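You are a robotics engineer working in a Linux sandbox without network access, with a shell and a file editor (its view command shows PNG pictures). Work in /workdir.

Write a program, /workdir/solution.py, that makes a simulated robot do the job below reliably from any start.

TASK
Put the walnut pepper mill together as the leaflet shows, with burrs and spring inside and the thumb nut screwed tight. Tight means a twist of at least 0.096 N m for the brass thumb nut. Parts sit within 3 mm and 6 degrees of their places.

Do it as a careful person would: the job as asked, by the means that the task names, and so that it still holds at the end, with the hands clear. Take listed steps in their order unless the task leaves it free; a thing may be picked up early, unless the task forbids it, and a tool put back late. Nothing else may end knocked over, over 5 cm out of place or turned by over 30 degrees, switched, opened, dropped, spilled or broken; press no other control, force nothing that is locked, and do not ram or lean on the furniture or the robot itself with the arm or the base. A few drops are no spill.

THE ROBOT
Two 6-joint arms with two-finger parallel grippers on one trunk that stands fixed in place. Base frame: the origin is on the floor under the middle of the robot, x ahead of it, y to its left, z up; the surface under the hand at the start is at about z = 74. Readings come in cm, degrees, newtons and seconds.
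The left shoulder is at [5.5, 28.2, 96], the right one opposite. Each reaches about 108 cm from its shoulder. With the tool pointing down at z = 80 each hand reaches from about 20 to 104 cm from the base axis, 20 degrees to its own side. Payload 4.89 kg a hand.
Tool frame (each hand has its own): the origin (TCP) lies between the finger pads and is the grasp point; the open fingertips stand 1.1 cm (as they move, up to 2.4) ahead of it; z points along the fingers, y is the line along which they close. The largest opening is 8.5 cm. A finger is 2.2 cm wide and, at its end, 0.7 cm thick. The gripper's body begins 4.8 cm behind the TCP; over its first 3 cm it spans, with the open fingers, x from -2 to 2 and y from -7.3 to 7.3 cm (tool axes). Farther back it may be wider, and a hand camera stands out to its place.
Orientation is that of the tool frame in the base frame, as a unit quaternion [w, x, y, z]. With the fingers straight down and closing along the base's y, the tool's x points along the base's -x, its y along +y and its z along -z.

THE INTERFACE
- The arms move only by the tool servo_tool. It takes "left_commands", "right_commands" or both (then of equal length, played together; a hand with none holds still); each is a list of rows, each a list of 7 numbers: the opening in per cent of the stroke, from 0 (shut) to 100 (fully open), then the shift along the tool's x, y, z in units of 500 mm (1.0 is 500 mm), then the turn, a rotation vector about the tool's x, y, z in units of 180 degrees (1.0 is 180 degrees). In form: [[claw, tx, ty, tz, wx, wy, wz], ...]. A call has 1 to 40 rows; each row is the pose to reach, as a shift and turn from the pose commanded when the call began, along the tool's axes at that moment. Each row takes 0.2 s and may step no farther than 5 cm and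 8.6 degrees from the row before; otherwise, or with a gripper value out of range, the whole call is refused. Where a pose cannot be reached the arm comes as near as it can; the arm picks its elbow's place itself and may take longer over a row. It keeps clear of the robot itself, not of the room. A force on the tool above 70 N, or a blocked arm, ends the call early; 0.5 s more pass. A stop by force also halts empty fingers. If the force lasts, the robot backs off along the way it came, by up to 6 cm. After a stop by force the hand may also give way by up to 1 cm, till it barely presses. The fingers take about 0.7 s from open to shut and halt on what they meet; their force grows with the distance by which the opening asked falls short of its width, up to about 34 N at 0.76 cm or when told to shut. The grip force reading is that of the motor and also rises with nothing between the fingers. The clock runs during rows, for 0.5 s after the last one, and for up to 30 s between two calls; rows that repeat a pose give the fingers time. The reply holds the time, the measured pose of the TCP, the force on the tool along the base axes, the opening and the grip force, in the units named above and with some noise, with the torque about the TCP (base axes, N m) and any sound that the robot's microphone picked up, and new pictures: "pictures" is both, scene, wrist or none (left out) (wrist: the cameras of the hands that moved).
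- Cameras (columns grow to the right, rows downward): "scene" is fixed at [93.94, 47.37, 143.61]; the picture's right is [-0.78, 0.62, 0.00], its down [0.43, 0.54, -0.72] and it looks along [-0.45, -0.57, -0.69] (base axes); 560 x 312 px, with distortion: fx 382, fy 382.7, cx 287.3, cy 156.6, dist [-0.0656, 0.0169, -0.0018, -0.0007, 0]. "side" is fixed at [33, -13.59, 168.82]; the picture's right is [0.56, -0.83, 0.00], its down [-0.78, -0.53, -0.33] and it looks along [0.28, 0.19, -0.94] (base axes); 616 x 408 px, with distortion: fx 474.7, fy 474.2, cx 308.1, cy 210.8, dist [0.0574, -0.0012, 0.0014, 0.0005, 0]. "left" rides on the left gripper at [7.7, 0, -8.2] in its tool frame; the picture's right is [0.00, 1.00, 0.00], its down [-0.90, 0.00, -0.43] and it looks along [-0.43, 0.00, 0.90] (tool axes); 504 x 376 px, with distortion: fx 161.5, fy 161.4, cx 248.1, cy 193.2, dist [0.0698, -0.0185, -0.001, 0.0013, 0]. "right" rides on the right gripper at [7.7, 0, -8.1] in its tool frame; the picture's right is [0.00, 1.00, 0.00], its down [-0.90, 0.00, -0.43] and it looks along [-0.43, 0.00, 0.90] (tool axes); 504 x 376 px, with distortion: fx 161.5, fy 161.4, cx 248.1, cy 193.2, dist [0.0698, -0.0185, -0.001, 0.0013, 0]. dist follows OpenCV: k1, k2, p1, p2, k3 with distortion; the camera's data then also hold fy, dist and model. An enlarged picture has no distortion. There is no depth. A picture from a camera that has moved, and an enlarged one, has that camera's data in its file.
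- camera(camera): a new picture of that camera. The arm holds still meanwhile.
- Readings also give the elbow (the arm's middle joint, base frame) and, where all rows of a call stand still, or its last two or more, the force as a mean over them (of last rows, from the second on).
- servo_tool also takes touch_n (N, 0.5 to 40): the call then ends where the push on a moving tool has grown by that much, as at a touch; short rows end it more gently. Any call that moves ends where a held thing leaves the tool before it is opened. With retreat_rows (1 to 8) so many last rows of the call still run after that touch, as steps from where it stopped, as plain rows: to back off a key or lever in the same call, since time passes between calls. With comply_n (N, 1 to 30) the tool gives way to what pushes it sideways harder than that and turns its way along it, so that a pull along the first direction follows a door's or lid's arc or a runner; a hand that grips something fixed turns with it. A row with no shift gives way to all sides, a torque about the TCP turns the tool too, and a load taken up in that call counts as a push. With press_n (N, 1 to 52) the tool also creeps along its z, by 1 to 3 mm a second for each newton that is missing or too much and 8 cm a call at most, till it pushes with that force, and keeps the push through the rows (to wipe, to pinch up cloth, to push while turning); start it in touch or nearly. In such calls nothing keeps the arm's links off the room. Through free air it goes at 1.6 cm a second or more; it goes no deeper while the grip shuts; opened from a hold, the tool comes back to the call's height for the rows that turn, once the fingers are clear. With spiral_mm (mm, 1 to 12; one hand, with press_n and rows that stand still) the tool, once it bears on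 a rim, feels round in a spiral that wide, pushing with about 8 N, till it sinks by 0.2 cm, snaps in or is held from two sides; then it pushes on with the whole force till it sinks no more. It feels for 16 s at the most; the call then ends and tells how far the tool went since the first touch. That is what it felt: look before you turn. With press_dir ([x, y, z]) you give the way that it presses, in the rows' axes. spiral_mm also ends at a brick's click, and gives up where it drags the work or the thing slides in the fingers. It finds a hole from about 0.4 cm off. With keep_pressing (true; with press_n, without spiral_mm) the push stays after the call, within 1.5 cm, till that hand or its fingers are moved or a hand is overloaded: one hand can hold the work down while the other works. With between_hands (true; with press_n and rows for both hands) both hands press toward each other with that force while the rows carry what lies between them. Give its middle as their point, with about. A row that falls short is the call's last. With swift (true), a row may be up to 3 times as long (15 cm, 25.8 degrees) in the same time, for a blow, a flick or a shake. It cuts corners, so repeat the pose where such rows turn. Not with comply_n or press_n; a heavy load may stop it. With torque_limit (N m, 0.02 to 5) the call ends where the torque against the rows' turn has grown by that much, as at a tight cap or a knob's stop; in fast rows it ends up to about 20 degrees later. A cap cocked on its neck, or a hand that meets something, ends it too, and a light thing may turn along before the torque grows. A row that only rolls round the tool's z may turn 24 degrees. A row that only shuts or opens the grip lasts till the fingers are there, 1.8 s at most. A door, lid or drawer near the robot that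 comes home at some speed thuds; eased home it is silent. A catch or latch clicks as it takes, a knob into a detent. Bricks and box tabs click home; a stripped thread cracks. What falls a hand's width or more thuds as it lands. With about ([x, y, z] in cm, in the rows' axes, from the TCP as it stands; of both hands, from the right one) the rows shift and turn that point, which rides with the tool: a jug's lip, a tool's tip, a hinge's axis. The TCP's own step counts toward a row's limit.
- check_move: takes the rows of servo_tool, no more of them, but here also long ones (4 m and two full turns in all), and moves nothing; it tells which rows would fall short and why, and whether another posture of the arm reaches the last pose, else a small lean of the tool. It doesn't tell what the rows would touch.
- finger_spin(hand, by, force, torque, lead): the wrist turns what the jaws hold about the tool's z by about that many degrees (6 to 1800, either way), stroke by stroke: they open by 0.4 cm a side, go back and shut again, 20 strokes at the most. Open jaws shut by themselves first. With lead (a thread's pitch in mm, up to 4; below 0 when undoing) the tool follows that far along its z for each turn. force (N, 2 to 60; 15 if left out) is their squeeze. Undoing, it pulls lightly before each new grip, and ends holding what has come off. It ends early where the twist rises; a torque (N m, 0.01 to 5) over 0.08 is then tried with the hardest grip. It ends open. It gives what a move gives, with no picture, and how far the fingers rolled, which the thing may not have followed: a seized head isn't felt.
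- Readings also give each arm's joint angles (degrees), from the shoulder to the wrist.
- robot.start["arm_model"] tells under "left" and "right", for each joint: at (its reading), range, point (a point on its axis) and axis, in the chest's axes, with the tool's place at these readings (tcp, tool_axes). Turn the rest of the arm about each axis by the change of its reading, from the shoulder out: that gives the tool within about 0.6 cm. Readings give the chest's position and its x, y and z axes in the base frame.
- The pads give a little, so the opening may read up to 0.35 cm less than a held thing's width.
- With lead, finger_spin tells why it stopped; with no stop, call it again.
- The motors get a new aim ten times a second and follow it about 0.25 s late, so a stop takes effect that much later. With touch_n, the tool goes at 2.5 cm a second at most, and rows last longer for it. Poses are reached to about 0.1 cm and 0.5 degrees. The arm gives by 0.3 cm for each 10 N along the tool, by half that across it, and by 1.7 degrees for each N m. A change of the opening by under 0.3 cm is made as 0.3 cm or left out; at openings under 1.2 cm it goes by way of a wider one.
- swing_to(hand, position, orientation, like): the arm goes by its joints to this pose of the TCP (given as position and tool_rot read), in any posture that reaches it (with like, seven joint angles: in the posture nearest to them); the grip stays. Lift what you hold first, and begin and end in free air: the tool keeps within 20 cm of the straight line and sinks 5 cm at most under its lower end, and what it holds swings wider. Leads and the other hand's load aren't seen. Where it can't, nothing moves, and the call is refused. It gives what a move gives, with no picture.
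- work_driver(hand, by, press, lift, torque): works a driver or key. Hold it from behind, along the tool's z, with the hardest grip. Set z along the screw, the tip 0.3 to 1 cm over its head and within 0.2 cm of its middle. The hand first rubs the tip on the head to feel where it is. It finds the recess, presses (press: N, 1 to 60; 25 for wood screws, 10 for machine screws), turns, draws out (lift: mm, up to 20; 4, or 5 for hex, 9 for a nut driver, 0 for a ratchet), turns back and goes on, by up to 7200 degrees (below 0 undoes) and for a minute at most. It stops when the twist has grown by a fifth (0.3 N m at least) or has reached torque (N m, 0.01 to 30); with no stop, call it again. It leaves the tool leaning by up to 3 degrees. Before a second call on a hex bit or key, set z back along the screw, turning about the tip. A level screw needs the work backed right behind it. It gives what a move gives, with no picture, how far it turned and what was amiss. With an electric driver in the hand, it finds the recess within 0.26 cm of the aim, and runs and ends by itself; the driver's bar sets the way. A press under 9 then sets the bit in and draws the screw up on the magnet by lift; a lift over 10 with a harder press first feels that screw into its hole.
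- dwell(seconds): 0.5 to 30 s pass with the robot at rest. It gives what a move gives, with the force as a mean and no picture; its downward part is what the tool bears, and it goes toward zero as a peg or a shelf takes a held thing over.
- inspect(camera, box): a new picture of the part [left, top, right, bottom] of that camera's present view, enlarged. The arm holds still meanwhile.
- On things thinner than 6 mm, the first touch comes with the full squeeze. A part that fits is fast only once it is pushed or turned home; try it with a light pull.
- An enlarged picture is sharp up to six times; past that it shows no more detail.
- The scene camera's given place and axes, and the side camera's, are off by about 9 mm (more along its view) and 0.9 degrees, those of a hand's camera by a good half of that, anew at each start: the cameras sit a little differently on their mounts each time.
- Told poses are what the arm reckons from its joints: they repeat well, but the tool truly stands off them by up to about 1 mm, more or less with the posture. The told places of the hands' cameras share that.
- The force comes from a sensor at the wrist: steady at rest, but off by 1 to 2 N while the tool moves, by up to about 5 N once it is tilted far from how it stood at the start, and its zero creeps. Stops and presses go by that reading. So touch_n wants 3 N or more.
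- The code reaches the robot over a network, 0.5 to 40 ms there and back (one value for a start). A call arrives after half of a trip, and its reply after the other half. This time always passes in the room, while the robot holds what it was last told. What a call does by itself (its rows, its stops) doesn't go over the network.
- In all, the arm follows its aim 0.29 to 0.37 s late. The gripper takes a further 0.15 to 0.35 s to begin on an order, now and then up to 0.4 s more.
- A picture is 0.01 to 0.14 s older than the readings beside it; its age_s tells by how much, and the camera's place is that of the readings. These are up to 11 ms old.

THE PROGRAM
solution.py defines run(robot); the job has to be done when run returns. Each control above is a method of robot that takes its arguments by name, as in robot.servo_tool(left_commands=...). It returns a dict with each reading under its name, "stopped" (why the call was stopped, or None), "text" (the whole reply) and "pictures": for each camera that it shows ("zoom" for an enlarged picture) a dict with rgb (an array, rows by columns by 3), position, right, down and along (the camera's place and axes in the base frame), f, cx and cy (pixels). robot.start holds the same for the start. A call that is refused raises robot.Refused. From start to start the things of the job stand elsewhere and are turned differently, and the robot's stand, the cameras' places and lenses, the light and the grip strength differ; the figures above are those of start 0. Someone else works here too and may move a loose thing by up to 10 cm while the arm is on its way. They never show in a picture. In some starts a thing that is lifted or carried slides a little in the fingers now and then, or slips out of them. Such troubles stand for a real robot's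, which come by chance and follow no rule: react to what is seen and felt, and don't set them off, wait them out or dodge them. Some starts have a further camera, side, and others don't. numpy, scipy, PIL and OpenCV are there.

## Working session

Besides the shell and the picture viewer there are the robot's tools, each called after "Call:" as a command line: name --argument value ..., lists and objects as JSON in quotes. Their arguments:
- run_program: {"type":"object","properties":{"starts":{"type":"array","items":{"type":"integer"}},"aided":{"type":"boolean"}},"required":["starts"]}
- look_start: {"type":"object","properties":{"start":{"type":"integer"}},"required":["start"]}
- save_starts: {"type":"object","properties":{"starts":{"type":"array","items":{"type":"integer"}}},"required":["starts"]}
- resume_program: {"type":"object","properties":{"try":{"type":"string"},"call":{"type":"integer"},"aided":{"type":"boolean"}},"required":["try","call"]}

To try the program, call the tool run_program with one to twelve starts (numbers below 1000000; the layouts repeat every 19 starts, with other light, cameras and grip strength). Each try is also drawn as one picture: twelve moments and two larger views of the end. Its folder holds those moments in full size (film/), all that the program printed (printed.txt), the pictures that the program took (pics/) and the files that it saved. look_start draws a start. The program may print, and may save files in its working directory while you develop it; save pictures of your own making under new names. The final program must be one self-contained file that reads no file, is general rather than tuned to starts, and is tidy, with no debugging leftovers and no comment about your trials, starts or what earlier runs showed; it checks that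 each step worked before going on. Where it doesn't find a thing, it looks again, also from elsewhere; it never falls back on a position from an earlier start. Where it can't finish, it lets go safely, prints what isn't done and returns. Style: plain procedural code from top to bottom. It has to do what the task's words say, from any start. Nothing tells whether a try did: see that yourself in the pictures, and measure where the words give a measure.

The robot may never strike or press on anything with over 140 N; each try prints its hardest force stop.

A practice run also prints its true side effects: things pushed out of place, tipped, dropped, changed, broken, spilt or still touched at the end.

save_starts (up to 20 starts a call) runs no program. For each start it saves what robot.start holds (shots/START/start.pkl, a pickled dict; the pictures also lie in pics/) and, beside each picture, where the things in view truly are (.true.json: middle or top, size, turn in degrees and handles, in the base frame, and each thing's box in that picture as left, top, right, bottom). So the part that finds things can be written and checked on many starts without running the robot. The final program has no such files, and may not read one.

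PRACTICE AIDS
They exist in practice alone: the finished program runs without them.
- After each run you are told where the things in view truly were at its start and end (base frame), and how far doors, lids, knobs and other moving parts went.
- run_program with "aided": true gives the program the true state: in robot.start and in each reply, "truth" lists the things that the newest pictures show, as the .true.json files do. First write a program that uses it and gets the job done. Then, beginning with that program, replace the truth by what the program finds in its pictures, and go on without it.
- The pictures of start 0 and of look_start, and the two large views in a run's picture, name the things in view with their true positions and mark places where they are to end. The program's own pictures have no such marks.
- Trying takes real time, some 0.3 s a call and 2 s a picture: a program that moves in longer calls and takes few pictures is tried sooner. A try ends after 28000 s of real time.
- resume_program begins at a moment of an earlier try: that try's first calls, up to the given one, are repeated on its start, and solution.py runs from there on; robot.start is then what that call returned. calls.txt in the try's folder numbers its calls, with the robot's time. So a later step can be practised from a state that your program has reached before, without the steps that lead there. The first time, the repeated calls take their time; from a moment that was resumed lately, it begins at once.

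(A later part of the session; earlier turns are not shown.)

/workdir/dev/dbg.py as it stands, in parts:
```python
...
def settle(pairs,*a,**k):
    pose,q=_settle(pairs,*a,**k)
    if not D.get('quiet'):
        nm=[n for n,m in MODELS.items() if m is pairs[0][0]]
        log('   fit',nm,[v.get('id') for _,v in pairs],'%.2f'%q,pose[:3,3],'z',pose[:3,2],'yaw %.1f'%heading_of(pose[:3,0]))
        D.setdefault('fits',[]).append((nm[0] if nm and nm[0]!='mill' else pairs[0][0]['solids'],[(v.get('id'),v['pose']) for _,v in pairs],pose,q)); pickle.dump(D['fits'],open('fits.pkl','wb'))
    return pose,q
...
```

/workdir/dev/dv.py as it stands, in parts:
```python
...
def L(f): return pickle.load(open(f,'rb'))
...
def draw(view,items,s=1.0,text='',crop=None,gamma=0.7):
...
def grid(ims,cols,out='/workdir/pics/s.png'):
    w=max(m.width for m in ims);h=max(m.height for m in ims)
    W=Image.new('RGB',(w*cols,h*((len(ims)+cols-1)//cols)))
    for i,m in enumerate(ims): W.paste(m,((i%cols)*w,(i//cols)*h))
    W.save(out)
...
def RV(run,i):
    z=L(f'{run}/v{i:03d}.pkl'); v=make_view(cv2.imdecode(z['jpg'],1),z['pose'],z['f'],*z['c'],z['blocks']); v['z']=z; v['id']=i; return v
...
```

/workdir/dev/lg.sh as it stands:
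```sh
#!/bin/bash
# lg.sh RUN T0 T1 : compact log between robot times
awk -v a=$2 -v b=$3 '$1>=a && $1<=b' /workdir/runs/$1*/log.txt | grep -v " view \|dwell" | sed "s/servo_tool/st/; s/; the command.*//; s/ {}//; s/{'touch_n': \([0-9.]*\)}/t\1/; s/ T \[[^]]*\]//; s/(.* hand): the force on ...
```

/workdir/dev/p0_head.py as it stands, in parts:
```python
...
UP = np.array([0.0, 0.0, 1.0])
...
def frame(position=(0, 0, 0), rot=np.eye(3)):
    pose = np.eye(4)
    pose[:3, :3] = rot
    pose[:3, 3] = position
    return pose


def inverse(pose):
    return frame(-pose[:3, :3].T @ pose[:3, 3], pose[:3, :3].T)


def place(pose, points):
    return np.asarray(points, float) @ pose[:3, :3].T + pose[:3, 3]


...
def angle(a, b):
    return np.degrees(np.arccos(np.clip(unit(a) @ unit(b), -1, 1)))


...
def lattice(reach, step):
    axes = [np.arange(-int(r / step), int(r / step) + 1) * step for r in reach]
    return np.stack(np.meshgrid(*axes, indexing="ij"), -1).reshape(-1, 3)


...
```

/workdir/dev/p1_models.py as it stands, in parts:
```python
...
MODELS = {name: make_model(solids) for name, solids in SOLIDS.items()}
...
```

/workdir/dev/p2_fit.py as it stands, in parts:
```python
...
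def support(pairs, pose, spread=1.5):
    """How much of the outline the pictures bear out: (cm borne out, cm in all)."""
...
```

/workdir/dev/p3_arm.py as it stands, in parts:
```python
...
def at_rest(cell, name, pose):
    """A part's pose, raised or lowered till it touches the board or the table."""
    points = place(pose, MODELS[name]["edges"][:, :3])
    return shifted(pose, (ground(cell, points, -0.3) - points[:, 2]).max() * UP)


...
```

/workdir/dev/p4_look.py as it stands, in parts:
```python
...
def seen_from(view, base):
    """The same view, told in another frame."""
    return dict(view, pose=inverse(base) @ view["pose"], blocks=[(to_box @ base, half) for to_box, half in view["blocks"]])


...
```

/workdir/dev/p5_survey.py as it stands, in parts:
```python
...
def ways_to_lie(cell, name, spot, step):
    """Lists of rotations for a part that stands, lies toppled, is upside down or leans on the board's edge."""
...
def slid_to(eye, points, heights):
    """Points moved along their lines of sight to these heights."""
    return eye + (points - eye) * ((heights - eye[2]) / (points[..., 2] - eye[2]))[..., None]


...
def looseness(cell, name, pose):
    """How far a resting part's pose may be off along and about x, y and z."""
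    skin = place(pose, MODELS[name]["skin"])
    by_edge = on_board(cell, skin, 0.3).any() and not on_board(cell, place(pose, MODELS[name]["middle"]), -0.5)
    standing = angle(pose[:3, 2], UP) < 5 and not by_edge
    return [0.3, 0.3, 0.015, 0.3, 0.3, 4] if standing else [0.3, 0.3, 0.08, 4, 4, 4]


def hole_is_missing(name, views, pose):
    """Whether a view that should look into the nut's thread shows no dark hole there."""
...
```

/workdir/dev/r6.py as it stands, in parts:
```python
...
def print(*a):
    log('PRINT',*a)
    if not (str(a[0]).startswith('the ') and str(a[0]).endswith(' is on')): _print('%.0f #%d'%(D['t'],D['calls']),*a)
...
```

```bash
cd /workdir/dev && grep -c heard ../runs/021_start10/log.txt; grep heard ../runs/021_start10/log.txt | cut -c1-200 | head -5; ./lg.sh 021_start10 800 925 150; ls ../runs/021_start10/film
```

```text
0
800.2 #327 st left 20 [ 54.96 -20.77  94.17] F [-1.2, 0.6, -0.2] w 3.6 j7 -2.5  
800.2    rest nut [109] 0.86 [ 55.13 -20.73  75.2 ] z [-0.  0.  1.] yaw -0.0
802.2 #329 st left 1 [ 55.07 -20.75  94.19] F [-0.9, 0.7, 0.8] w 3.6 j7 -2.6  
808.3 #330 st left 15 t10 [ 55.06 -20.72  81.14] F [-1.2, -0.2, 0.8] w 3.6 j7 -2.6  
808.3    fit ['nut'] [109, 110] 0.70 [ 55.14 -20.7   75.19] z [-0.  0.  1.] yaw 0.5
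809.5 #332 st left 2 [ 55.04 -20.6   80.13] F [-1.2, 0.6, 1.4] w 3.6 j7 -2.2  
811.4 #333 st left 6 t6 [ 55.01 -20.64  77.61] F [-1.1, 0.0, 1.4] w 3.6 j7 -2.1  
813.3 #334 st left 3 [ 55.01 -20.64  77.63] F [-1.1, 0.6, 1.4] w 1.92 j7 -2.1  
815.0 #335 st left 5 [ 54.97 -20.63  80.12] F [-0.9, 0.0, 0.1] w 1.92 j7 -2.1  
815.0    fit ['nut'] [111] 0.61 [-0.25  0.    2.47] z [ 0.01  0.   -1.  ] yaw 134.8
815.0    fit ['nut'] [111] 0.67 [-0.27 -0.02  2.46] z [ 0.04  0.03 -1.  ] yaw 134.9
818.3 #337 st left 10 [ 54.98 -20.66  94.29] F [-0.4, 1.0, 0.2] w 1.92 j7 -2.0  
823.0 #338 st left 20 [ 45.91  45.91 105.18] F [-0.9, 0.7, 0.4] w 1.92 j7 -24.9  
827.1 #339 st right 17 [64.29 -0.41 94.36] F [-2.2, 0.8, 1.2] w 8.52 j7 72.2  
834.6 #340 st right 18 t10 [64.29 -0.39 77.96] F [-2.2, 0.9, 1.4] w 8.52 j7 72.3  
838.9 #341 st right 18 t6 [62.11  7.29 77.2 ] F [-1.7, 0.3, 1.2] w 8.52 j7 85.6  
840.8 #342 st right 3 [62.12  7.29 77.2 ] F [-1.7, 0.4, 1.4] w 6.24 j7 85.6  
842.7 #343 st right 3 [62.14  7.28 77.23] F [-1.9, 0.6, 0.8] w 5.47 j7 85.6  
846.3 #344 st left 13 [68.33 11.33 94.31] F [-0.6, 0.0, 0.4] w 1.96 j7 -9.1  
847.6 #346 st left 3 [64.1   1.88 94.31] F [-1.3, -0.3, 1.6] w 1.96 j7 -0.6  
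847.6    fit ['mill'] [112, 113] 0.44 [61.83  8.21 75.25] z [-0. -0.  1.] yaw 96.2
847.6    fit ['nut'] [114] 0.54 [-0.38 -0.01  2.38] z [ 0.01  0.   -1.  ] yaw 135.7
847.6    fit ['nut'] [114] 0.57 [-0.27  0.03  2.17] z [ 0.05 -0.03 -1.  ] yaw 135.4
850.6 #349 st left 2 [61.4   8.36 94.28] F [-0.8, 0.1, 0.6] w 1.96 j7 -3.8  
851.9 #350 st left 3 [61.42  8.32 92.7 ] F [-0.5, -0.7, 0.8] w 1.96 j7 -3.8  
853.2 #351 st left 3 [61.42  8.32 92.71] F [-1.0, 0.1, 0.4] w 1.96 j7 -3.8  
854.5 #352 st left 3 [61.5   8.34 92.71] F [-1.0, 0.0, 0.7] w 1.96 j7 -3.8  
857.4 #353 st left 14 t4 [61.55  8.33 91.79] F [-0.9, -0.1, -0.7] w 1.96 j7 -3.8 stopped in row 12 TOUCH
857.4 == lower ['left', 13.95, 0.1] -> 14.146369883031497
857.4 == thread ['left'] -> True
923.2 #354 finger_spin left 0 {'hand': 'left', 'by': 1080, 'force': 20, 'torque': 0.1824, 'lead': np.float64(0.8)} [61.91  8.14 91.73] F [-0.7, -0.5, 
924.5 #355 st left 3 [61.91  8.14 91.73] F [-0.3, -0.5, 1.0] w 2.88 j7 -153.6  
00_0s.png
01_186s.png
02_374s.png
03_723s.png
04_1433s.png
05_1959s.png
06_2676s.png
07_3299s.png
08_4503s.png
09_6129s.png
10_6795s.png
11_7826s.png
```

View /workdir/runs/021_start10/film.png

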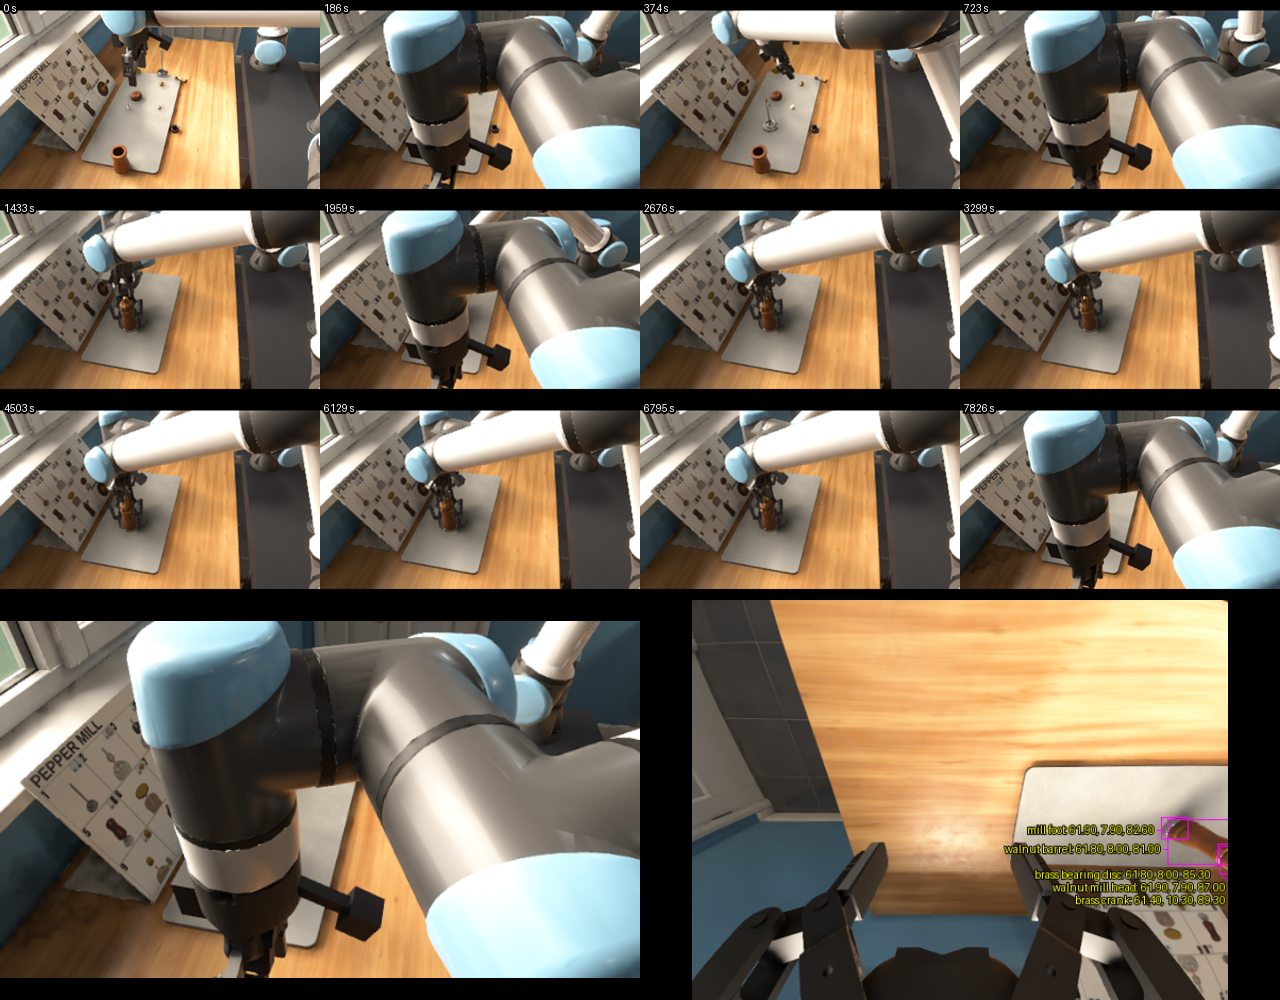

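```bash
cd /workdir/dev && cat sf.py; ./lg.sh 021_start12 60 120 150 | grep "fit\|rest"; python sf.py ../runs/021_start12 420 3 21 22 23 24 25 26 2>&1 | tail -3; python - <<'E'
import pickle
for i in (22,25,26,27):
    try:
        z=pickle.load(open(f'/workdir/runs/021_start12/v{i:03d}.pkl','rb')); print(i,z['parts']['mill'][:3,3],{k:(v['centre'],v['yaw'],v['tilt']) for k,v in z['truth'].items() if k in('foot','cone')})
    except Exception as e: print(e)
E
```

```text
from dv import *
run=glob.glob(f'../runs/{sys.argv[1]}*')[0]
showfits(run,[int(a) for a in sys.argv[4:]],int(sys.argv[2]),int(sys.argv[3]))
83.5    rest cone [19] 0.73 [ 47.47 -28.93  75.2 ] z [0. 0. 1.] yaw 134.3
95.2    fit ['cone'] [19, 20] 0.60 [ 47.41 -28.89  75.21] z [ 0. -0.  1.] yaw 134.9
102.1    fit ['cone'] [21] 0.62 [-0.93 -0.    2.5 ] z [ 0.47 -0.   -0.89] yaw 103.2
102.1    fit ['cone'] [21] 0.62 [-0.92 -0.    2.49] z [ 0.47 -0.   -0.88] yaw 103.2
109.5    fit ['mill'] [22, 23] 0.63 [57.5  -8.52 75.14] z [-0.  0.  1.] yaw -0.2
109.5    fit ['cone'] [24] 0.62 [-0.93 -0.    2.49] z [ 0.47 -0.   -0.88] yaw 103.3
109.5    fit ['cone'] [24] 0.62 [-0.93 -0.    2.49] z [ 0.47 -0.   -0.88] yaw 103.3
22 [57.43421767 -8.53729235 75.19949866] {'foot': ([57.5, -8.6, 82.6], -90.0, 0), 'cone': ([65.9, -13.4, 92.7], 90.0, 0)}
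25 [57.49001722 -8.48233241 75.17861321] {'foot': ([57.4, -8.6, 82.6], -73.0, 0), 'cone': ([57.4, -8.6, 77.4], 105.0, 0)}
26 [57.49001722 -8.48233241 75.17861321] {'foot': ([57.4, -8.6, 82.6], -73.0, 0), 'cone': ([57.4, -8.6, 77.4], 105.0, 0)}
[Errno 2] No such file or directory: '/workdir/runs/021_start12/v027.pkl'
```

View /workdir/pics/s.png

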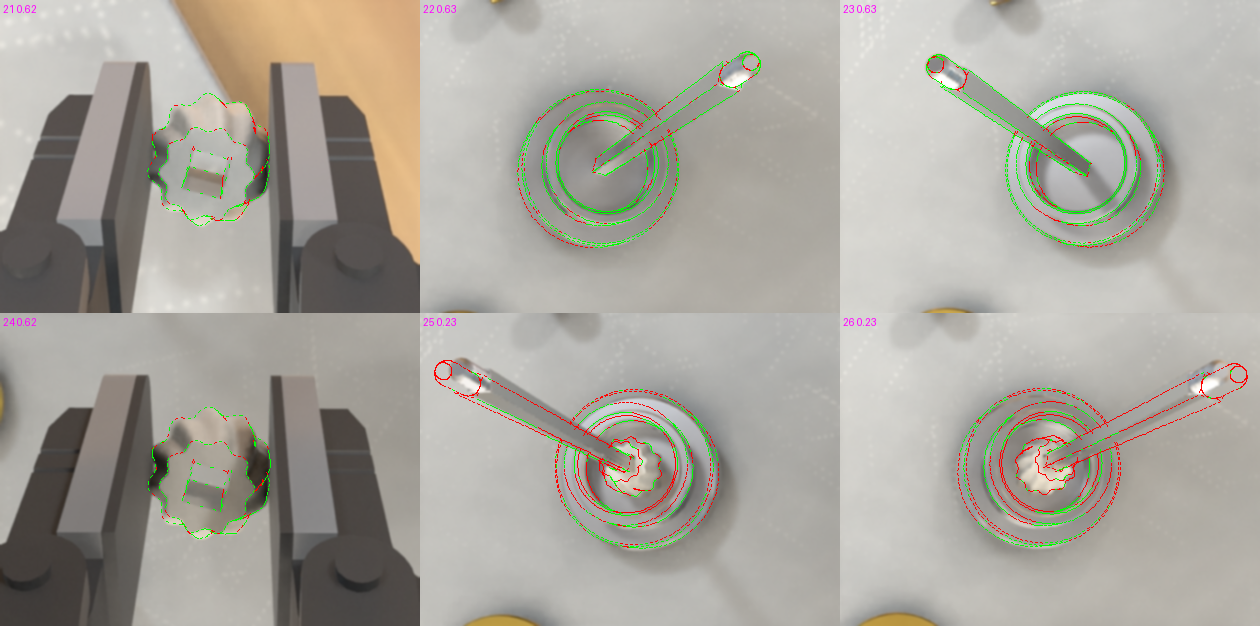

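```bash
cd /workdir/dev && ./lg.sh 021_start18 365 386 150; ./lg.sh 021_start18 460 476 150 | tail -6; echo; ./lg.sh 021_start5 600 1180 130 | grep -v "== lower\|guesses" | awk 'NR<=45 || /PRINT|fit|rest|finger/' | cut -c1-125
```

```text
366.7 #148 st right 15 [ 45.91 -46.02 105.06] F [-0.3, 0.4, 0.0] w 2.55 j7 -25.3  
369.8 #149 st left 12 [39.19  6.14 94.46] F [-1.5, 1.3, -1.2] w 6.81 j7 37.8  
369.8    rest barrel [58] 0.76 [44.94  6.09 76.61] z [-1.   -0.04 -0.02] yaw 127.3
371.6 #151 st left 1 [39.26  7.04 94.48] F [-1.8, 0.9, -1.2] w 6.81 j7 36.6  
378.0 #152 st left 15 t10 [39.23  7.06 80.89] F [-1.9, 1.1, -1.0] w 6.81 j7 36.5  
378.0    fit ['barrel'] [58, 59] 0.71 [44.91  6.1  76.73] z [-1.   -0.04 -0.02] yaw 150.3
379.4 #154 st left 3 [39.19  6.71 79.93] F [-1.7, 1.3, -1.0] w 6.81 j7 37.0  
381.3 #155 st left 6 t6 [39.24  6.16 77.51] F [-1.8, 0.9, -1.0] w 6.81 j7 37.6  
383.2 #156 st left 3 [39.24  6.17 77.52] F [-1.5, 0.9, -1.0] w 4.45 j7 37.6  
384.9 #157 st left 3 [39.24  6.17 77.52] F [-1.8, 1.0, -1.0] w 6.76 j7 37.6  
384.9 PRINT the barrel is not where it should be
468.5    fit ['barrel'] [72, 73] 0.72 [44.91  6.42 76.7 ] z [-1.   -0.05 -0.02] yaw -118.1
469.9 #180 st left 3 [39.16  7.03 79.93] F [-1.8, 1.3, -0.9] w 6.84 j7 36.9  
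472.0 #181 st left 7 t6 [39.15  6.44 77.55] F [-1.6, 1.2, -1.3] w 6.84 j7 37.6  
473.9 #182 st left 3 [39.15  6.43 77.56] F [-1.7, 1.1, -1.3] w 4.52 j7 37.6  
475.6 #183 st left 3 [39.15  6.43 77.56] F [-1.8, 1.2, -1.2] w 6.84 j7 37.6  
475.6 PRINT the barrel is not where it should be

603.1 #262 st right 11 [ 48.09 -15.97  94.37] F [0.8, -1.3, -1.1] w 3.65 j7 1.1  
609.7 #263 st right 16 t10 [ 48.12 -15.94  80.12] F [1.2, -1.2, -1.2] w 3.65 j7 1.1  
609.7    fit ['nut'] [78, 79] 0.41 [ 48.3  -15.96  74.01] z [-0. -0.  1.] yaw 0.0
611.0 #265 st right 3 [ 48.25 -15.91  79.13] F [-0.1, -1.5, 0.0] w 3.65 j7 1.1  
612.9 #266 st right 6 t6 [ 48.35 -15.95  76.6 ] F [-0.1, -1.0, -0.4] w 3.65 j7 1.0  
614.6 #267 st right 3 [ 48.35 -15.96  76.6 ] F [0.0, -1.0, 0.0] w 1.95 j7 1.0  
616.2 #268 st right 5 [ 48.22 -15.93  79.1 ] F [0.7, -1.1, -1.6] w 1.95 j7 1.1  
616.2    fit ['nut'] [80] 0.59 [-0.03 -0.    2.53] z [-0.02  0.   -1.  ] yaw -164.9
616.2    fit ['nut'] [80] 0.63 [-0.01 -0.01  2.54] z [-0.05  0.01 -1.  ] yaw -164.5
620.9 #270 st right 11 [ 48.21 -15.96  94.5 ] F [0.3, -0.6, -1.0] w 1.95 j7 1.0  
623.0 #271 st right 7 [ 56.88 -13.9   94.55] F [0.5, -0.3, -0.7] w 1.95 j7 -44.4  
629.9 #272 st right 17 t10 [ 56.88 -13.87  79.23] F [0.2, -1.6, -0.1] w 1.95 j7 -44.3  
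634.0 #273 st right 17 t3.5 [ 56.91 -13.85  77.82] F [1.0, -1.0, 0.0] w 1.95 j7 -44.3 stopped in row 17 TOUCH
635.9 #274 st right 3 [ 56.91 -13.85  77.83] F [0.9, -0.8, -0.5] w 3.23 j7 -44.3  
639.2 #275 st right 13 [ 56.88 -13.9   94.33] F [0.5, -0.8, -0.8] w 3.23 j7 -44.4  
639.2 == shift ['nut'] -> None
639.2 checkpoint nut 275
639.2 == stands_well [] -> True
643.5 #276 st right 11 [ 45.94 -46.05 105.21] F [0.3, -0.7, -0.7] w 3.23 j7 -25.3  
647.8 #277 st left 18 [ 56.86 -13.97  94.69] F [-0.5, 0.8, 0.0] w 3.68 j7 7.3  
647.8    rest nut [81] 0.66 [ 56.61 -14.54  77.11] z [ 0.09  0.2  -0.98] yaw -0.6
647.8 checkpoint nut 278
647.8 == stands_well [] -> True
657.6 #279 st left 18 [ 45.97  45.91 105.13] F [-0.6, 0.2, 0.0] w 3.68 j7 -25.2  
660.7 #280 st right 12 [ 57.   -13.78  94.41] F [-0.1, -1.2, -1.0] w 3.65 j7 -32.9  
660.7    rest nut [82] 0.66 [ 56.65 -14.21  75.2 ] z [-0. -0.  1.] yaw -0.0
665.2 #282 st right 10 [ 56.63 -14.21  94.39] F [0.4, -1.0, -0.8] w 3.65 j7 0.3  
671.3 #283 st right 15 t10 [ 56.66 -14.27  81.35] F [0.6, -0.3, -0.4] w 3.65 j7 0.2  
671.3    fit ['nut'] [82, 83] 0.46 [ 56.61 -14.21  75.19] z [-0. -0.  1.] yaw -0.3
672.7 #285 st right 3 [ 56.6  -14.19  80.33] F [0.1, -1.0, 0.1] w 3.65 j7 0.8  
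674.8 #286 st right 7 t6 [ 56.58 -14.21  77.82] F [0.0, -0.5, 0.3] w 3.65 j7 0.8  
676.6 #287 st right 3 [ 56.58 -14.21  77.81] F [-0.2, -0.5, 0.4] w 1.95 j7 0.8  
678.3 #288 st right 5 [ 56.57 -14.2   80.35] F [0.1, -1.4, -1.4] w 1.95 j7 0.8  
678.3    fit ['nut'] [84] 0.61 [-0.41 -0.01  2.52] z [ 0.01 -0.   -1.  ] yaw -164.8
678.3    fit ['nut'] [84] 0.62 [-0.42  0.    2.51] z [ 0.03 -0.01 -1.  ] yaw -164.7
683.0 #290 st right 10 [ 56.55 -14.21  94.52] F [0.0, -1.1, -1.4] w 1.95 j7 0.8  
685.1 #291 st right 7 [ 60.69 -16.16  94.48] F [0.6, -1.5, -0.5] w 1.95 j7 -47.4  
692.1 #292 st right 17 t10 [ 60.68 -16.22  79.2 ] F [0.8, -0.9, -0.9] w 1.95 j7 -47.4  
696.1 #293 st right 17 t3.5 [ 60.71 -16.19  77.78] F [0.0, -0.4, 0.7] w 1.95 j7 -47.4 stopped in row 17 TOUCH
697.7 #294 st right 3 [ 60.71 -16.19  77.78] F [0.1, -0.6, 0.2] w 3.23 j7 -47.4  
701.0 #295 st right 13 [ 60.68 -16.21  94.39] F [1.1, -0.2, -0.9] w 3.23 j7 -47.4  
701.0 == shift ['nut'] -> None
701.0 checkpoint nut 295
701.0 == stands_well [] -> True
705.4 #296 st right 10 [ 46.   -45.99 105.17] F [0.2, -0.8, -0.8] w 3.23 j7 -24.9  
710.0    rest nut [85] 0.66 [ 60.8 -16.5  75.2] z [-0. -0.  1.] yaw 0.0
717.7    fit ['nut'] [85, 86] 0.45 [ 60.84 -16.48  75.2 ] z [ 0. -0.  1.] yaw -0.4
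724.5    fit ['nut'] [87] 0.57 [-0.03  0.02  2.61] z [-0.01  0.   -1.  ] yaw 149.6
724.5    fit ['nut'] [87] 0.65 [ 0.06 -0.03  2.65] z [-0.18  0.07 -0.98] yaw 150.3
757.9    fit ['mill'] [88, 89] 0.44 [62.84  0.1  75.16] z [0.   0.01 1.  ] yaw 95.7
757.9    fit ['nut'] [90] 0.64 [ 0.1  -0.04  2.59] z [-0.18  0.07 -0.98] yaw 151.2
757.9    fit ['nut'] [90] 0.64 [ 0.09 -0.03  2.6 ] z [-0.17  0.06 -0.98] yaw 150.8
788.0    fit ['mill'] [91, 92] 0.40 [62.91  0.15 75.14] z [-0.    0.01  1.  ] yaw 95.8
788.0    fit ['nut'] [93] 0.64 [ 0.09 -0.03  2.62] z [-0.18  0.06 -0.98] yaw 152.3
788.0    fit ['nut'] [93] 0.66 [ 0.09 -0.01  2.62] z [-0.18  0.05 -0.98] yaw 151.5
818.6    fit ['mill'] [94, 95] 0.42 [62.9   0.15 75.17] z [-0.    0.01  1.  ] yaw 95.8
818.6    fit ['nut'] [96] 0.62 [ 0.09 -0.03  2.62] z [-0.18  0.06 -0.98] yaw 153.2
818.6    fit ['nut'] [96] 0.64 [ 0.08 -0.01  2.62] z [-0.18  0.04 -0.98] yaw 152.8
846.8 PRINT the nut catches on the shaft
955.0    rest nut [109] 0.62 [58.   18.19 77.1 ] z [ 0.2  -0.02 -0.98] yaw 0.2
964.8    rest nut [110] 0.63 [58.05 18.25 75.2 ] z [-0. -0.  1.] yaw -0.0
976.7    fit ['nut'] [110, 111] 0.44 [58.01 18.19 75.19] z [-0. -0.  1.] yaw -0.1
983.5    fit ['nut'] [112] 0.47 [-0.26  0.    2.46] z [ 0.01 -0.   -1.  ] yaw 164.8
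983.5    fit ['nut'] [112] 0.65 [-0.44  0.02  2.38] z [ 0.24 -0.02 -0.97] yaw 165.5
1010.3    rest nut [113] 0.75 [64.9 18.3 75.2] z [ 0. -0.  1.] yaw 0.0
1018.1    fit ['nut'] [113, 114] 0.61 [64.93 18.25 75.21] z [ 0. -0.  1.] yaw 0.1
1024.9    fit ['nut'] [115] 0.59 [-0.15  0.01  2.73] z [-0.01 -0.   -1.  ] yaw 164.5
1024.9    fit ['nut'] [115] 0.66 [-0.07  0.01  2.81] z [-0.19 -0.   -0.98] yaw 164.1
1056.6    fit ['mill'] [116, 117] 0.41 [62.91  0.06 75.23] z [-0.    0.01  1.  ] yaw 95.5
1056.6    fit ['nut'] [118] 0.63 [-0.02  0.01  2.72] z [-0.18 -0.   -0.98] yaw 164.3
1056.6    fit ['nut'] [118] 0.65 [-0.04  0.01  2.72] z [-0.17 -0.   -0.99] yaw 164.1
1085.2    fit ['mill'] [119, 120] 0.41 [62.94  0.09 75.25] z [-0.    0.01  1.  ] yaw 95.4
1085.2    fit ['nut'] [121] 0.62 [-0.07  0.01  2.8 ] z [-0.18 -0.   -0.98] yaw 163.9
1085.2    fit ['nut'] [121] 0.62 [-0.07  0.01  2.8 ] z [-0.18 -0.   -0.98] yaw 163.9
1117.4 #480 finger_spin left 0 {'hand': 'left', 'by': 1080, 'force': 20, 'torque': 0.1824, 'lead': np.float64(0.8)} [62.21  0
1123.5 #483 finger_spin left 0 {'hand': 'left', 'by': -180, 'force': 20, 'torque': 0.1824, 'lead': np.float64(-0.8)} [62.22  
1128.9 #486 finger_spin left 0 {'hand': 'left', 'by': 1080, 'force': 20, 'torque': 0.1824, 'lead': np.float64(0.8)} [62.22  0
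1134.6 #489 finger_spin left 0 {'hand': 'left', 'by': -180, 'force': 20, 'torque': 0.1824, 'lead': np.float64(-0.8)} [62.22  
1140.0 #492 finger_spin left 0 {'hand': 'left', 'by': 1080, 'force': 20, 'torque': 0.1824, 'lead': np.float64(0.8)} [62.22  0
1145.7 #495 finger_spin left 0 {'hand': 'left', 'by': -180, 'force': 20, 'torque': 0.1824, 'lead': np.float64(-0.8)} [62.22  
1151.2 #498 finger_spin left 0 {'hand': 'left', 'by': 1080, 'force': 20, 'torque': 0.1824, 'lead': np.float64(0.8)} [62.22  0
1156.7 #501 finger_spin left 0 {'hand': 'left', 'by': -180, 'force': 20, 'torque': 0.1824, 'lead': np.float64(-0.8)} [62.22  
1162.4 #504 finger_spin left 0 {'hand': 'left', 'by': 1080, 'force': 20, 'torque': 0.1824, 'lead': np.float64(0.8)} [62.22  0
1172.4 PRINT the nut has slipped out of the fingers
```

```bash
cd /workdir/dev && cat > t27.py <<'E'
from dv import *
run=glob.glob(f'../runs/{sys.argv[1]}*')[0]; name=sys.argv[2]; ims=[]
fits={}
for nm,vs,pose,q in L(run+'/fits.pkl'):
    for i,vp in vs:
        if isinstance(nm,str) and nm==name: fits[i]=(vp,pose,q)
for i in map(int,sys.argv[3:]):
    v=RV(run,i); vp,pose,q=fits[i]; v=seen_from(v,v['pose']@inverse(vp)); t=v['z']['truth'].get(name,{})
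    ims.append(draw(v,[],s=200,crop=(place(pose,MODELS[name]['middle']),1.8),text='%d t%s fit t%.0f %.2f'%(i,t.get('tilt'),angle(pose[:3,2],UP),q),gamma=1))
grid(ims,6)
E
python t27.py 021_start5 nut 78 79 80 81 82 83 85 86 87 90 109 110 111 112 113 114 115 118; ./lg.sh 021_start5 1172 1900 130 | grep "PRINT\|fit\|rest\|shift" | cut -c1-110
```

```text
1172.4 PRINT the nut has slipped out of the fingers
1189.7    fit [] [122, 123] 0.64 [63.09  0.1  75.31] z [-0. -0.  1.] yaw 95.3
1189.7    fit [] [122, 123] 0.64 [63.09  0.1  75.32] z [-0. -0.  1.] yaw 95.3
1219.2 PRINT the nut is not where it should be
1236.7    fit [] [124, 125] 0.63 [63.08  0.1  75.32] z [-0. -0.  1.] yaw 95.3
1236.7    fit [] [124, 125] 0.00 [63.01 -0.12 75.41] z [0. 0. 1.] yaw 95.3
1266.7 PRINT the nut is not where it should be
1282.5    fit [] [126, 127] 0.00 [62.94  0.16 75.4 ] z [0. 0. 1.] yaw 95.3
1282.5    fit [] [126, 127] 0.00 [63.08  0.3  75.69] z [0. 0. 1.] yaw 95.3
1360.4    rest nut [140] 0.67 [54.94 -0.97 76.11] z [ 0.82  0.57 -0.  ] yaw -55.3
1369.2    fit ['nut'] [140, 141] 0.57 [54.99 -1.07 76.11] z [ 0.82  0.57 -0.01] yaw -55.7
1376.0    fit ['nut'] [142] 0.71 [ 0.89 -0.    1.56] z [-0.91  0.01  0.42] yaw -61.4
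1376.0    fit ['nut'] [142] 0.71 [ 0.88 -0.    1.56] z [-0.91  0.    0.41] yaw -67.5
1398.5 == shift ['nut'] -> None
1408.3    rest nut [143] 0.56 [ 58.62 -13.88  75.2 ] z [-0. -0.  1.] yaw 0.0
1419.2    fit ['nut'] [143, 144] 0.44 [ 58.62 -13.84  75.2 ] z [-0.  0.  1.] yaw -0.2
1426.0    fit ['nut'] [145] 0.29 [-0.17 -0.08  2.52] z [ 0.  0. -1.] yaw -164.9
1426.0    fit ['nut'] [145] 0.33 [-0.68 -0.3   2.39] z [ 0.34  0.24 -0.91] yaw -166.4
1426.0 PRINT the nut is not to be made out between the fingers
1527.0    rest nut [158] 0.53 [ 55.68 -24.06  76.07] z [ 0.87 -0.48  0.09] yaw 51.2
1543.0    rest nut [159] 0.66 [ 55.68 -23.96  76.12] z [ 0.87 -0.49  0.05] yaw 55.3
1551.6    fit ['nut'] [159, 160] 0.66 [ 55.69 -23.95  75.95] z [ 0.86 -0.51  0.1 ] yaw 49.5
1558.2    fit ['nut'] [161] 0.53 [0.25 0.05 3.06] z [-0.57 -0.04 -0.82] yaw 151.5
1558.2    fit ['nut'] [161] 0.56 [ 0.15 -0.08  3.15] z [-0.52  0.06 -0.85] yaw 151.3
1583.0 == shift ['nut'] -> None
1591.8    rest nut [162] 0.87 [ 60.87 -17.98  75.2 ] z [-0.  0.  1.] yaw -0.2
1599.4    fit ['nut'] [162, 163] 0.54 [ 60.84 -17.86  75.19] z [-0.  0.  1.] yaw -1.1
1606.2    fit ['nut'] [164] 0.59 [-0.05 -0.01  2.73] z [ 0.01  0.   -1.  ] yaw 136.7
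1606.2    fit ['nut'] [164] 0.64 [-0.06  0.    2.7 ] z [ 0.05 -0.01 -1.  ] yaw 135.9
1639.0    fit ['mill'] [165, 166] 0.42 [63.01  0.14 75.24] z [-0.  0.  1.] yaw 94.7
1639.0    fit ['nut'] [167] 0.60 [-0.07 -0.01  2.79] z [ 0.01  0.   -1.  ] yaw 136.4
1639.0    fit ['nut'] [167] 0.62 [-0.03 -0.01  2.65] z [ 0.05 -0.   -1.  ] yaw 136.5
1863.1 PRINT the nut stands a twist of 0.14 N m
1886.5    fit [] [168, 169] 0.45 [62.93  0.26 75.04] z [ 0.01 -0.01  1.  ] yaw 94.8
1886.5    fit [] [168, 169] 0.46 [63.28  0.17 75.06] z [-0.01 -0.    1.  ] yaw 94.9
1886.5 PRINT the nut is on
1891.3 PRINT the mill is put together
```

View /workdir/pics/s.png

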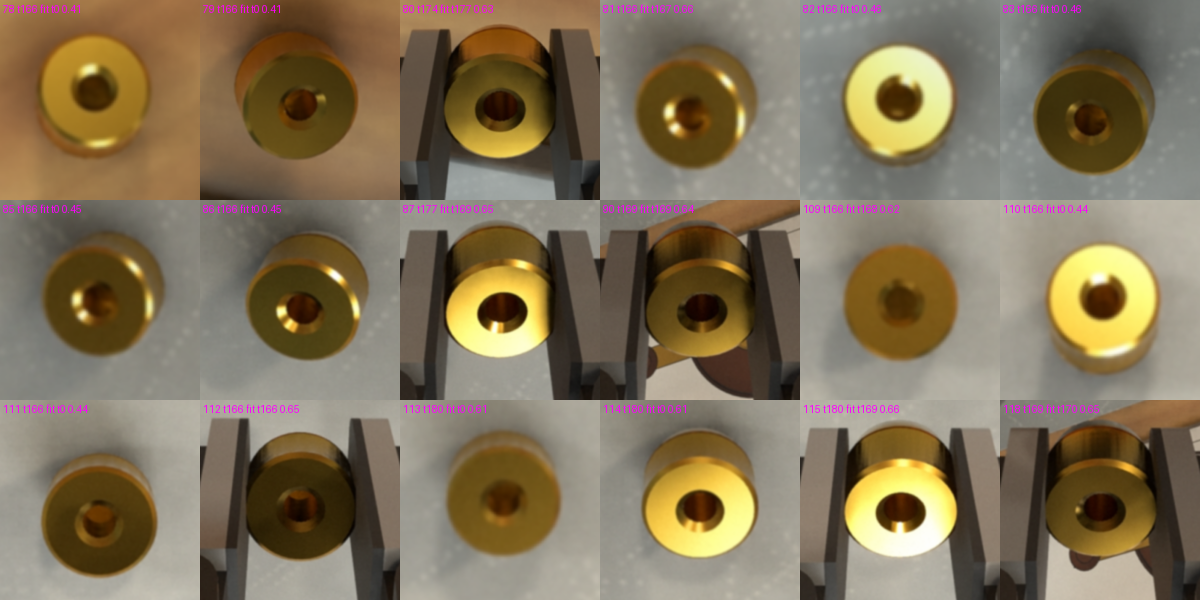

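```bash
cd /workdir/dev && cat > t28.py <<'E'
from dv import *
items=[]
for run in sorted(glob.glob('../runs/0[12][0-9]_*')):
    if not os.path.exists(run+'/fits.pkl'): continue
    seen=set()
    try: F=L(run+'/fits.pkl')
    except Exception: continue
    for nm,vs,pose,q in F:
        if isinstance(nm,str) and nm=='nut' and pose[2,3]>60:
            i=vs[-1][0]
            if i is None or i in seen or not os.path.exists(f'{run}/v{i:03d}.pkl'): continue
            seen.add(i); z=L(f'{run}/v{i:03d}.pkl'); t=z['truth'].get('nut')
            if t and z.get('board') is not None and np.linalg.norm(np.array(t['centre'])-place(pose,MODELS['nut']['middle']))<1.5: items.append((run,i,pose,t['tilt']))
pickle.dump(items,open('nuts.pkl','wb')); print(len(items))
ims=[]
for run,i,pose,t in items:
    if t<100: ims.append(draw(RV(run,i),[],s=150,crop=(place(pose,MODELS['nut']['middle']),1.8),text='%s %d t%s'%(run[8:11]+run[17:],i,t),gamma=1))
grid(ims[:32],8)
E
python t28.py
```

```text
47
```

View /workdir/pics/s.png

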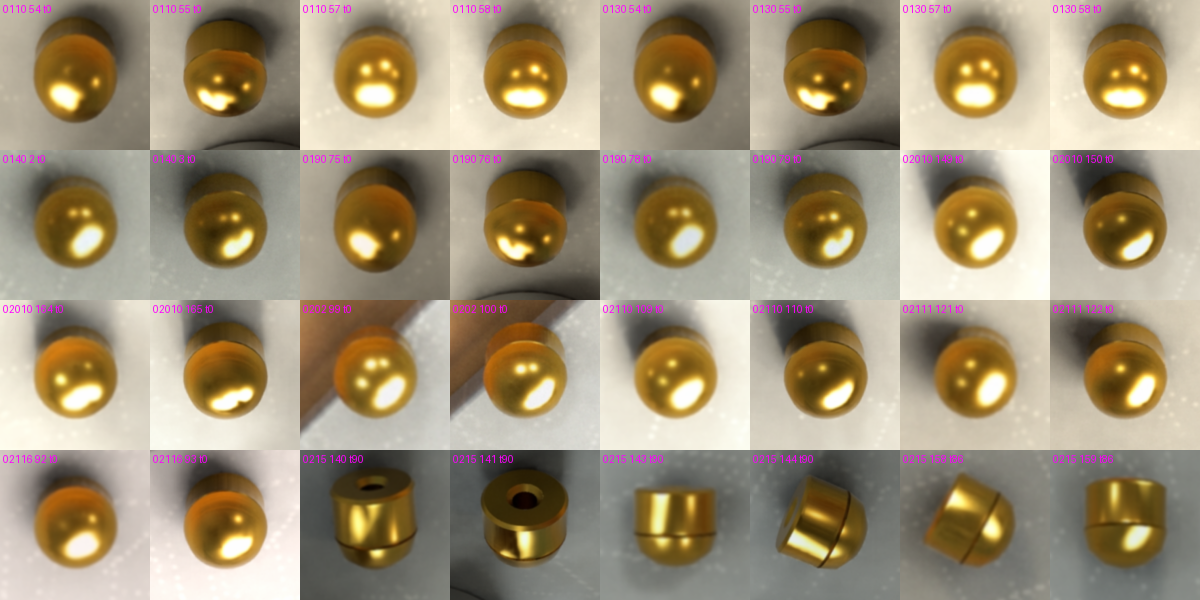

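```bash
cd /workdir/dev && cat > t29.py <<'E'
from dv import *
items=L('nuts.pkl'); ims=[]
for run,i,pose0,t in items:
    if t<10 and i%3: continue
    v=RV(run,i); cell=dict(board=v['z']['board'],done=[]); name='nut'; model=MODELS[name]; eye=v['pose'][:3,3]; pairs=[(model,v)]
    middle=place(pose0,model['middle'])+[.3,-.2,0]; s=''
    for way in ways_to_lie(cell,name,middle,9):
        spot=middle
        for _ in range(2):
            pose=at_rest(cell,name,frame(spot-way[0]@model['middle'],way[0])); spot=slid_to(eye,spot,place(pose,model['middle'])[2])
        poses=[frame(spot-rot@model['middle'],rot) for rot in way]
        pose=settle(pairs,poses,lattice([1,1,0],.1),.1,looseness(cell,name,poses[0]),3)[0]
        b,tot=support(pairs,pose); s+=' | t%3.0f %.2f %4.1f %5.2f %d'%(angle(pose[:3,2],UP),b/tot,tot,(b-.4*tot)/tot**.5,hole_is_missing(name,[v],pose))
        if i in (78,82,143,144,113,110) and '021_start5' in run: ims.append(draw(v,[(model,pose)],s=200,crop=(place(pose0,model['middle']),1.8),text=str(i)))
    print(run[8:],i,t,'px/cm %.0f'%(v['f']/np.linalg.norm(eye-middle)),s)
grid(ims,6)
E
OMP_NUM_THREADS=1 python t29.py
```

```text
011_start0 54 0 px/cm 39  | t  0 0.82 15.4  1.66 0 | t 92 0.30 20.1 -0.45 0 | t179 0.53 26.3  0.65 1
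011_start0 57 0 px/cm 36  | t  0 0.88 16.8  1.99 0 | t 87 0.32 17.0 -0.31 0 | t180 0.56 24.9  0.81 1
013_start0 54 0 px/cm 39  | t  0 0.83 15.4  1.69 0 | t 90 0.34 14.0 -0.21 0 | t179 0.52 26.4  0.61 1
013_start0 57 0 px/cm 36  | t  0 0.88 16.8  1.99 0 | t 88 0.35 13.1 -0.17 0 | t180 0.55 24.9  0.76 1
014_start0 3 0 px/cm 65  | t  0 0.68 13.8  1.05 0 | t 91 0.36 13.2 -0.14 0 | t177 0.41 24.3  0.03 1
019_start0 75 0 px/cm 39  | t  0 0.82 15.4  1.63 0 | t 88 0.36 14.2 -0.14 0 | t179 0.51 26.3  0.55 1
019_start0 78 0 px/cm 36  | t  0 0.84 16.6  1.79 0 | t 89 0.38 16.4 -0.10 0 | t179 0.47 24.7  0.36 1
020_start10 150 0 px/cm 60  | t  0 0.71 13.9  1.15 0 | t 89 0.39 13.5 -0.03 0 | t177 0.42 24.4  0.09 1
020_start10 165 0 px/cm 61  | t  0 0.72 13.9  1.19 0 | t 95 0.35 20.6 -0.22 0 | t178 0.45 24.2  0.26 1
020_start2 99 0 px/cm 35  | t  2 0.83 16.8  1.77 0 | t 87 0.34 16.4 -0.25 0 | t178 0.49 24.7  0.47 1
021_start16 93 0 px/cm 64  | t  0 0.74 13.8  1.25 0 | t 90 0.35 13.3 -0.18 0 | t178 0.44 24.3  0.21 0
021_start5 78 166 px/cm 33  | t  0 0.77 12.5  1.32 0 | t 92 0.39 16.4 -0.05 0 | t179 0.63 17.9  0.97 0
021_start5 79 166 px/cm 67  | t  0 0.46 14.0  0.24 0 | t 89 0.40 13.4  0.01 0 | t166 0.69 24.6  1.45 0
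021_start5 81 166 px/cm 34  | t  0 0.64 16.3  0.97 0 | t 92 0.34 16.4 -0.24 0 | t167 0.66 25.1  1.30 0
021_start5 82 166 px/cm 35  | t  0 0.67 13.2  0.96 0 | t 89 0.32 13.6 -0.28 0 | t178 0.60 18.2  0.85 0
021_start5 83 166 px/cm 67  | t  0 0.53 14.0  0.50 0 | t 88 0.34 16.1 -0.24 0 | t166 0.74 24.4  1.68 0
021_start5 85 166 px/cm 34  | t  0 0.66 16.3  1.05 0 | t 88 0.34 16.7 -0.26 0 | t167 0.68 25.3  1.41 1
021_start5 86 166 px/cm 59  | t  0 0.42 13.9  0.09 0 | t 89 0.45 13.4  0.17 0 | t166 0.78 24.2  1.87 0
021_start5 109 166 px/cm 35  | t  0 0.55 16.8  0.60 0 | t 84 0.37 12.9 -0.12 0 | t168 0.62 19.7  0.98 0
021_start5 110 166 px/cm 33  | t  0 0.62 17.1  0.90 0 | t 90 0.34 16.9 -0.26 0 | t176 0.58 18.1  0.75 0
021_start5 111 166 px/cm 60  | t  0 0.60 14.0  0.74 0 | t 88 0.36 16.2 -0.16 0 | t167 0.80 24.2  1.95 1
021_start5 113 180 px/cm 34  | t  0 0.75 16.3  1.42 0 | t 89 0.33 16.4 -0.27 0 | t178 0.66 25.1  1.29 0
021_start5 114 180 px/cm 60  | t  0 0.67 14.0  1.02 0 | t 93 0.31 20.0 -0.38 0 | t180 0.79 24.2  1.91 0
021_start5 140 90 px/cm 40  | t  0 0.44 15.7  0.15 0 | t 90 0.67 19.7  1.21 0 | t176 0.30 26.2 -0.50 1
021_start5 141 90 px/cm 70  | t  0 0.38 13.2 -0.06 0 | t 90 0.78 23.3  1.81 0 | t177 0.35 21.7 -0.25 0
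021_start5 143 90 px/cm 35  | t  0 0.56 17.0  0.67 0 | t 88 0.54 16.3  0.57 0 | t175 0.35 23.9 -0.24 1
021_start5 144 90 px/cm 67  | t  0 0.33 14.2 -0.25 0 | t 90 0.72 16.7  1.31 0 | t177 0.21 24.6 -0.93 0
021_start5 158 86 px/cm 34  | t  0 0.51 16.9  0.45 0 | t 85 0.54 16.3  0.56 0 | t178 0.29 24.7 -0.55 1
021_start5 159 86 px/cm 35  | t  0 0.48 17.4  0.32 0 | t 87 0.66 13.1  0.95 0 | t176 0.33 19.3 -0.31 1
021_start5 160 86 px/cm 64  | t  0 0.36 16.8 -0.15 0 | t 84 0.67 13.4  0.98 0 | t178 0.31 23.4 -0.43 1
021_start5 162 0 px/cm 34  | t  0 0.87 16.5  1.92 0 | t 87 0.37 16.4 -0.12 0 | t178 0.54 24.3  0.71 1
```

View /workdir/pics/s.png

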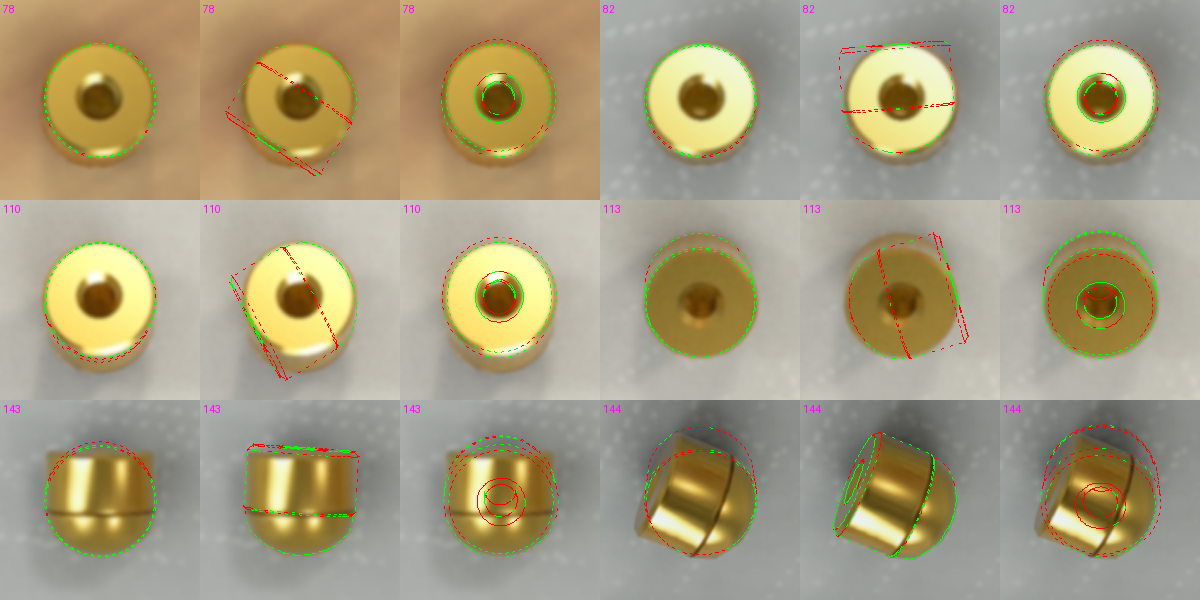

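```bash
cd /workdir/dev && python sf.py 021_start5 400 3 122 123 124 126 168 169; python - <<'E'
import pickle
for i in (122,124,126,168):
    z=pickle.load(open(f'/workdir/runs/021_start5/v{i:03d}.pkl','rb')); print(i,{k:(v['centre'],v['tilt']) for k,v in z['truth'].items() if k in('foot','nut')})
E
./lg.sh 021_start5 1056 1118 130 | grep -v "fit\|lower" | tail -22
```

```text
122 {'foot': ([62.8, 0.2, 82.6], 0), 'nut': ([55.8, -0.5, 76.2], 90)}
124 {'foot': ([62.9, 0.2, 82.6], 0), 'nut': ([55.8, -0.5, 76.2], 90)}
126 {'foot': ([62.9, 0.2, 82.6], 0), 'nut': ([55.8, -0.5, 76.2], 90)}
168 {'foot': ([62.9, 0.3, 82.6], 0), 'nut': ([62.9, 0.3, 90.1], 0)}
1067.6 #458 st left 14 t4 [62.35  0.39 92.59] F [-0.7, 0.9, 1.0] w 1.95 j7 0.3 stopped in row 8 TOUCH
1069.1 #459 st left 4 [62.4   0.33 92.96] F [-1.0, 1.2, -0.3] w 1.95 j7 0.3  
1070.1 #460 st left 2 [62.55  0.19 92.96] F [-0.6, 0.7, -0.7] w 1.95 j7 0.8  
1072.1 #461 st left 13 t4 [62.57  0.22 92.62] F [-0.5, 0.4, 0.7] w 1.95 j7 0.8 stopped in row 7 TOUCH
1073.5 #462 st left 4 [62.55  0.22 92.99] F [-0.5, 1.0, -0.8] w 1.95 j7 0.8  
1074.6 #463 st left 2 [62.37  0.11 93.08] F [-0.2, 0.7, -0.4] w 1.95 j7 0.4  
1076.8 #464 st left 14 t4 [62.36  0.1  92.58] F [-0.7, 1.0, 0.7] w 1.95 j7 0.4 stopped in row 8 TOUCH
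1078.3 #465 st left 4 [62.36  0.13 92.96] F [-1.4, 0.1, -1.0] w 1.95 j7 0.4  
1079.4 #466 st left 2 [62.45  0.4  92.96] F [-1.0, -0.2, -0.5] w 1.95 j7 0.7  
1081.3 #467 st left 13 t4 [62.44  0.41 92.6 ] F [-0.8, 0.5, 0.8] w 1.95 j7 0.7 stopped in row 7 TOUCH
1081.3 == thread ['left'] -> False
1082.6 #468 st left 2 [62.47  0.4  94.63] F [-0.4, 0.8, -0.5] w 1.95 j7 0.7  
1083.9 #469 st left 3 [66.47 -6.49 94.65] F [-0.6, 0.8, -0.7] w 1.95 j7 4.3  
1085.2 #471 st left 3 [70.54  2.16 94.66] F [-0.8, 0.0, -0.7] w 1.95 j7 -3.3  
1087.9 #474 st left 3 [62.42  0.36 94.74] F [-0.2, 0.1, -0.7] w 1.95 j7 -0.1  
1089.1 #475 st left 3 [62.44  0.34 93.2 ] F [0.3, 1.1, -0.5] w 1.95 j7 -0.1  
1091.6 #476 st left 14 t4 [62.44  0.33 92.62] F [-1.0, 0.7, 1.1] w 1.95 j7 -0.1 stopped in row 10 TOUCH
1093.1 #477 st left 4 [62.44  0.3  93.01] F [0.0, 0.4, 0.1] w 1.95 j7 -0.1  
1094.2 #478 st left 2 [62.19  0.45 92.99] F [-0.5, 0.2, -0.6] w 1.95 j7 -0.1  
1096.4 #479 st left 12 t4 [62.1   0.42 92.49] F [-0.4, 0.3, 0.9] w 1.95 j7 -0.1 stopped in row 9 TOUCH
1096.4 == thread ['left'] -> True
1117.4 #480 finger_spin left 0 {'hand': 'left', 'by': 1080, 'force': 20, 'torque': 0.1824, 'lead': np.float64(0.8)} [62.21  0.33 9
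```

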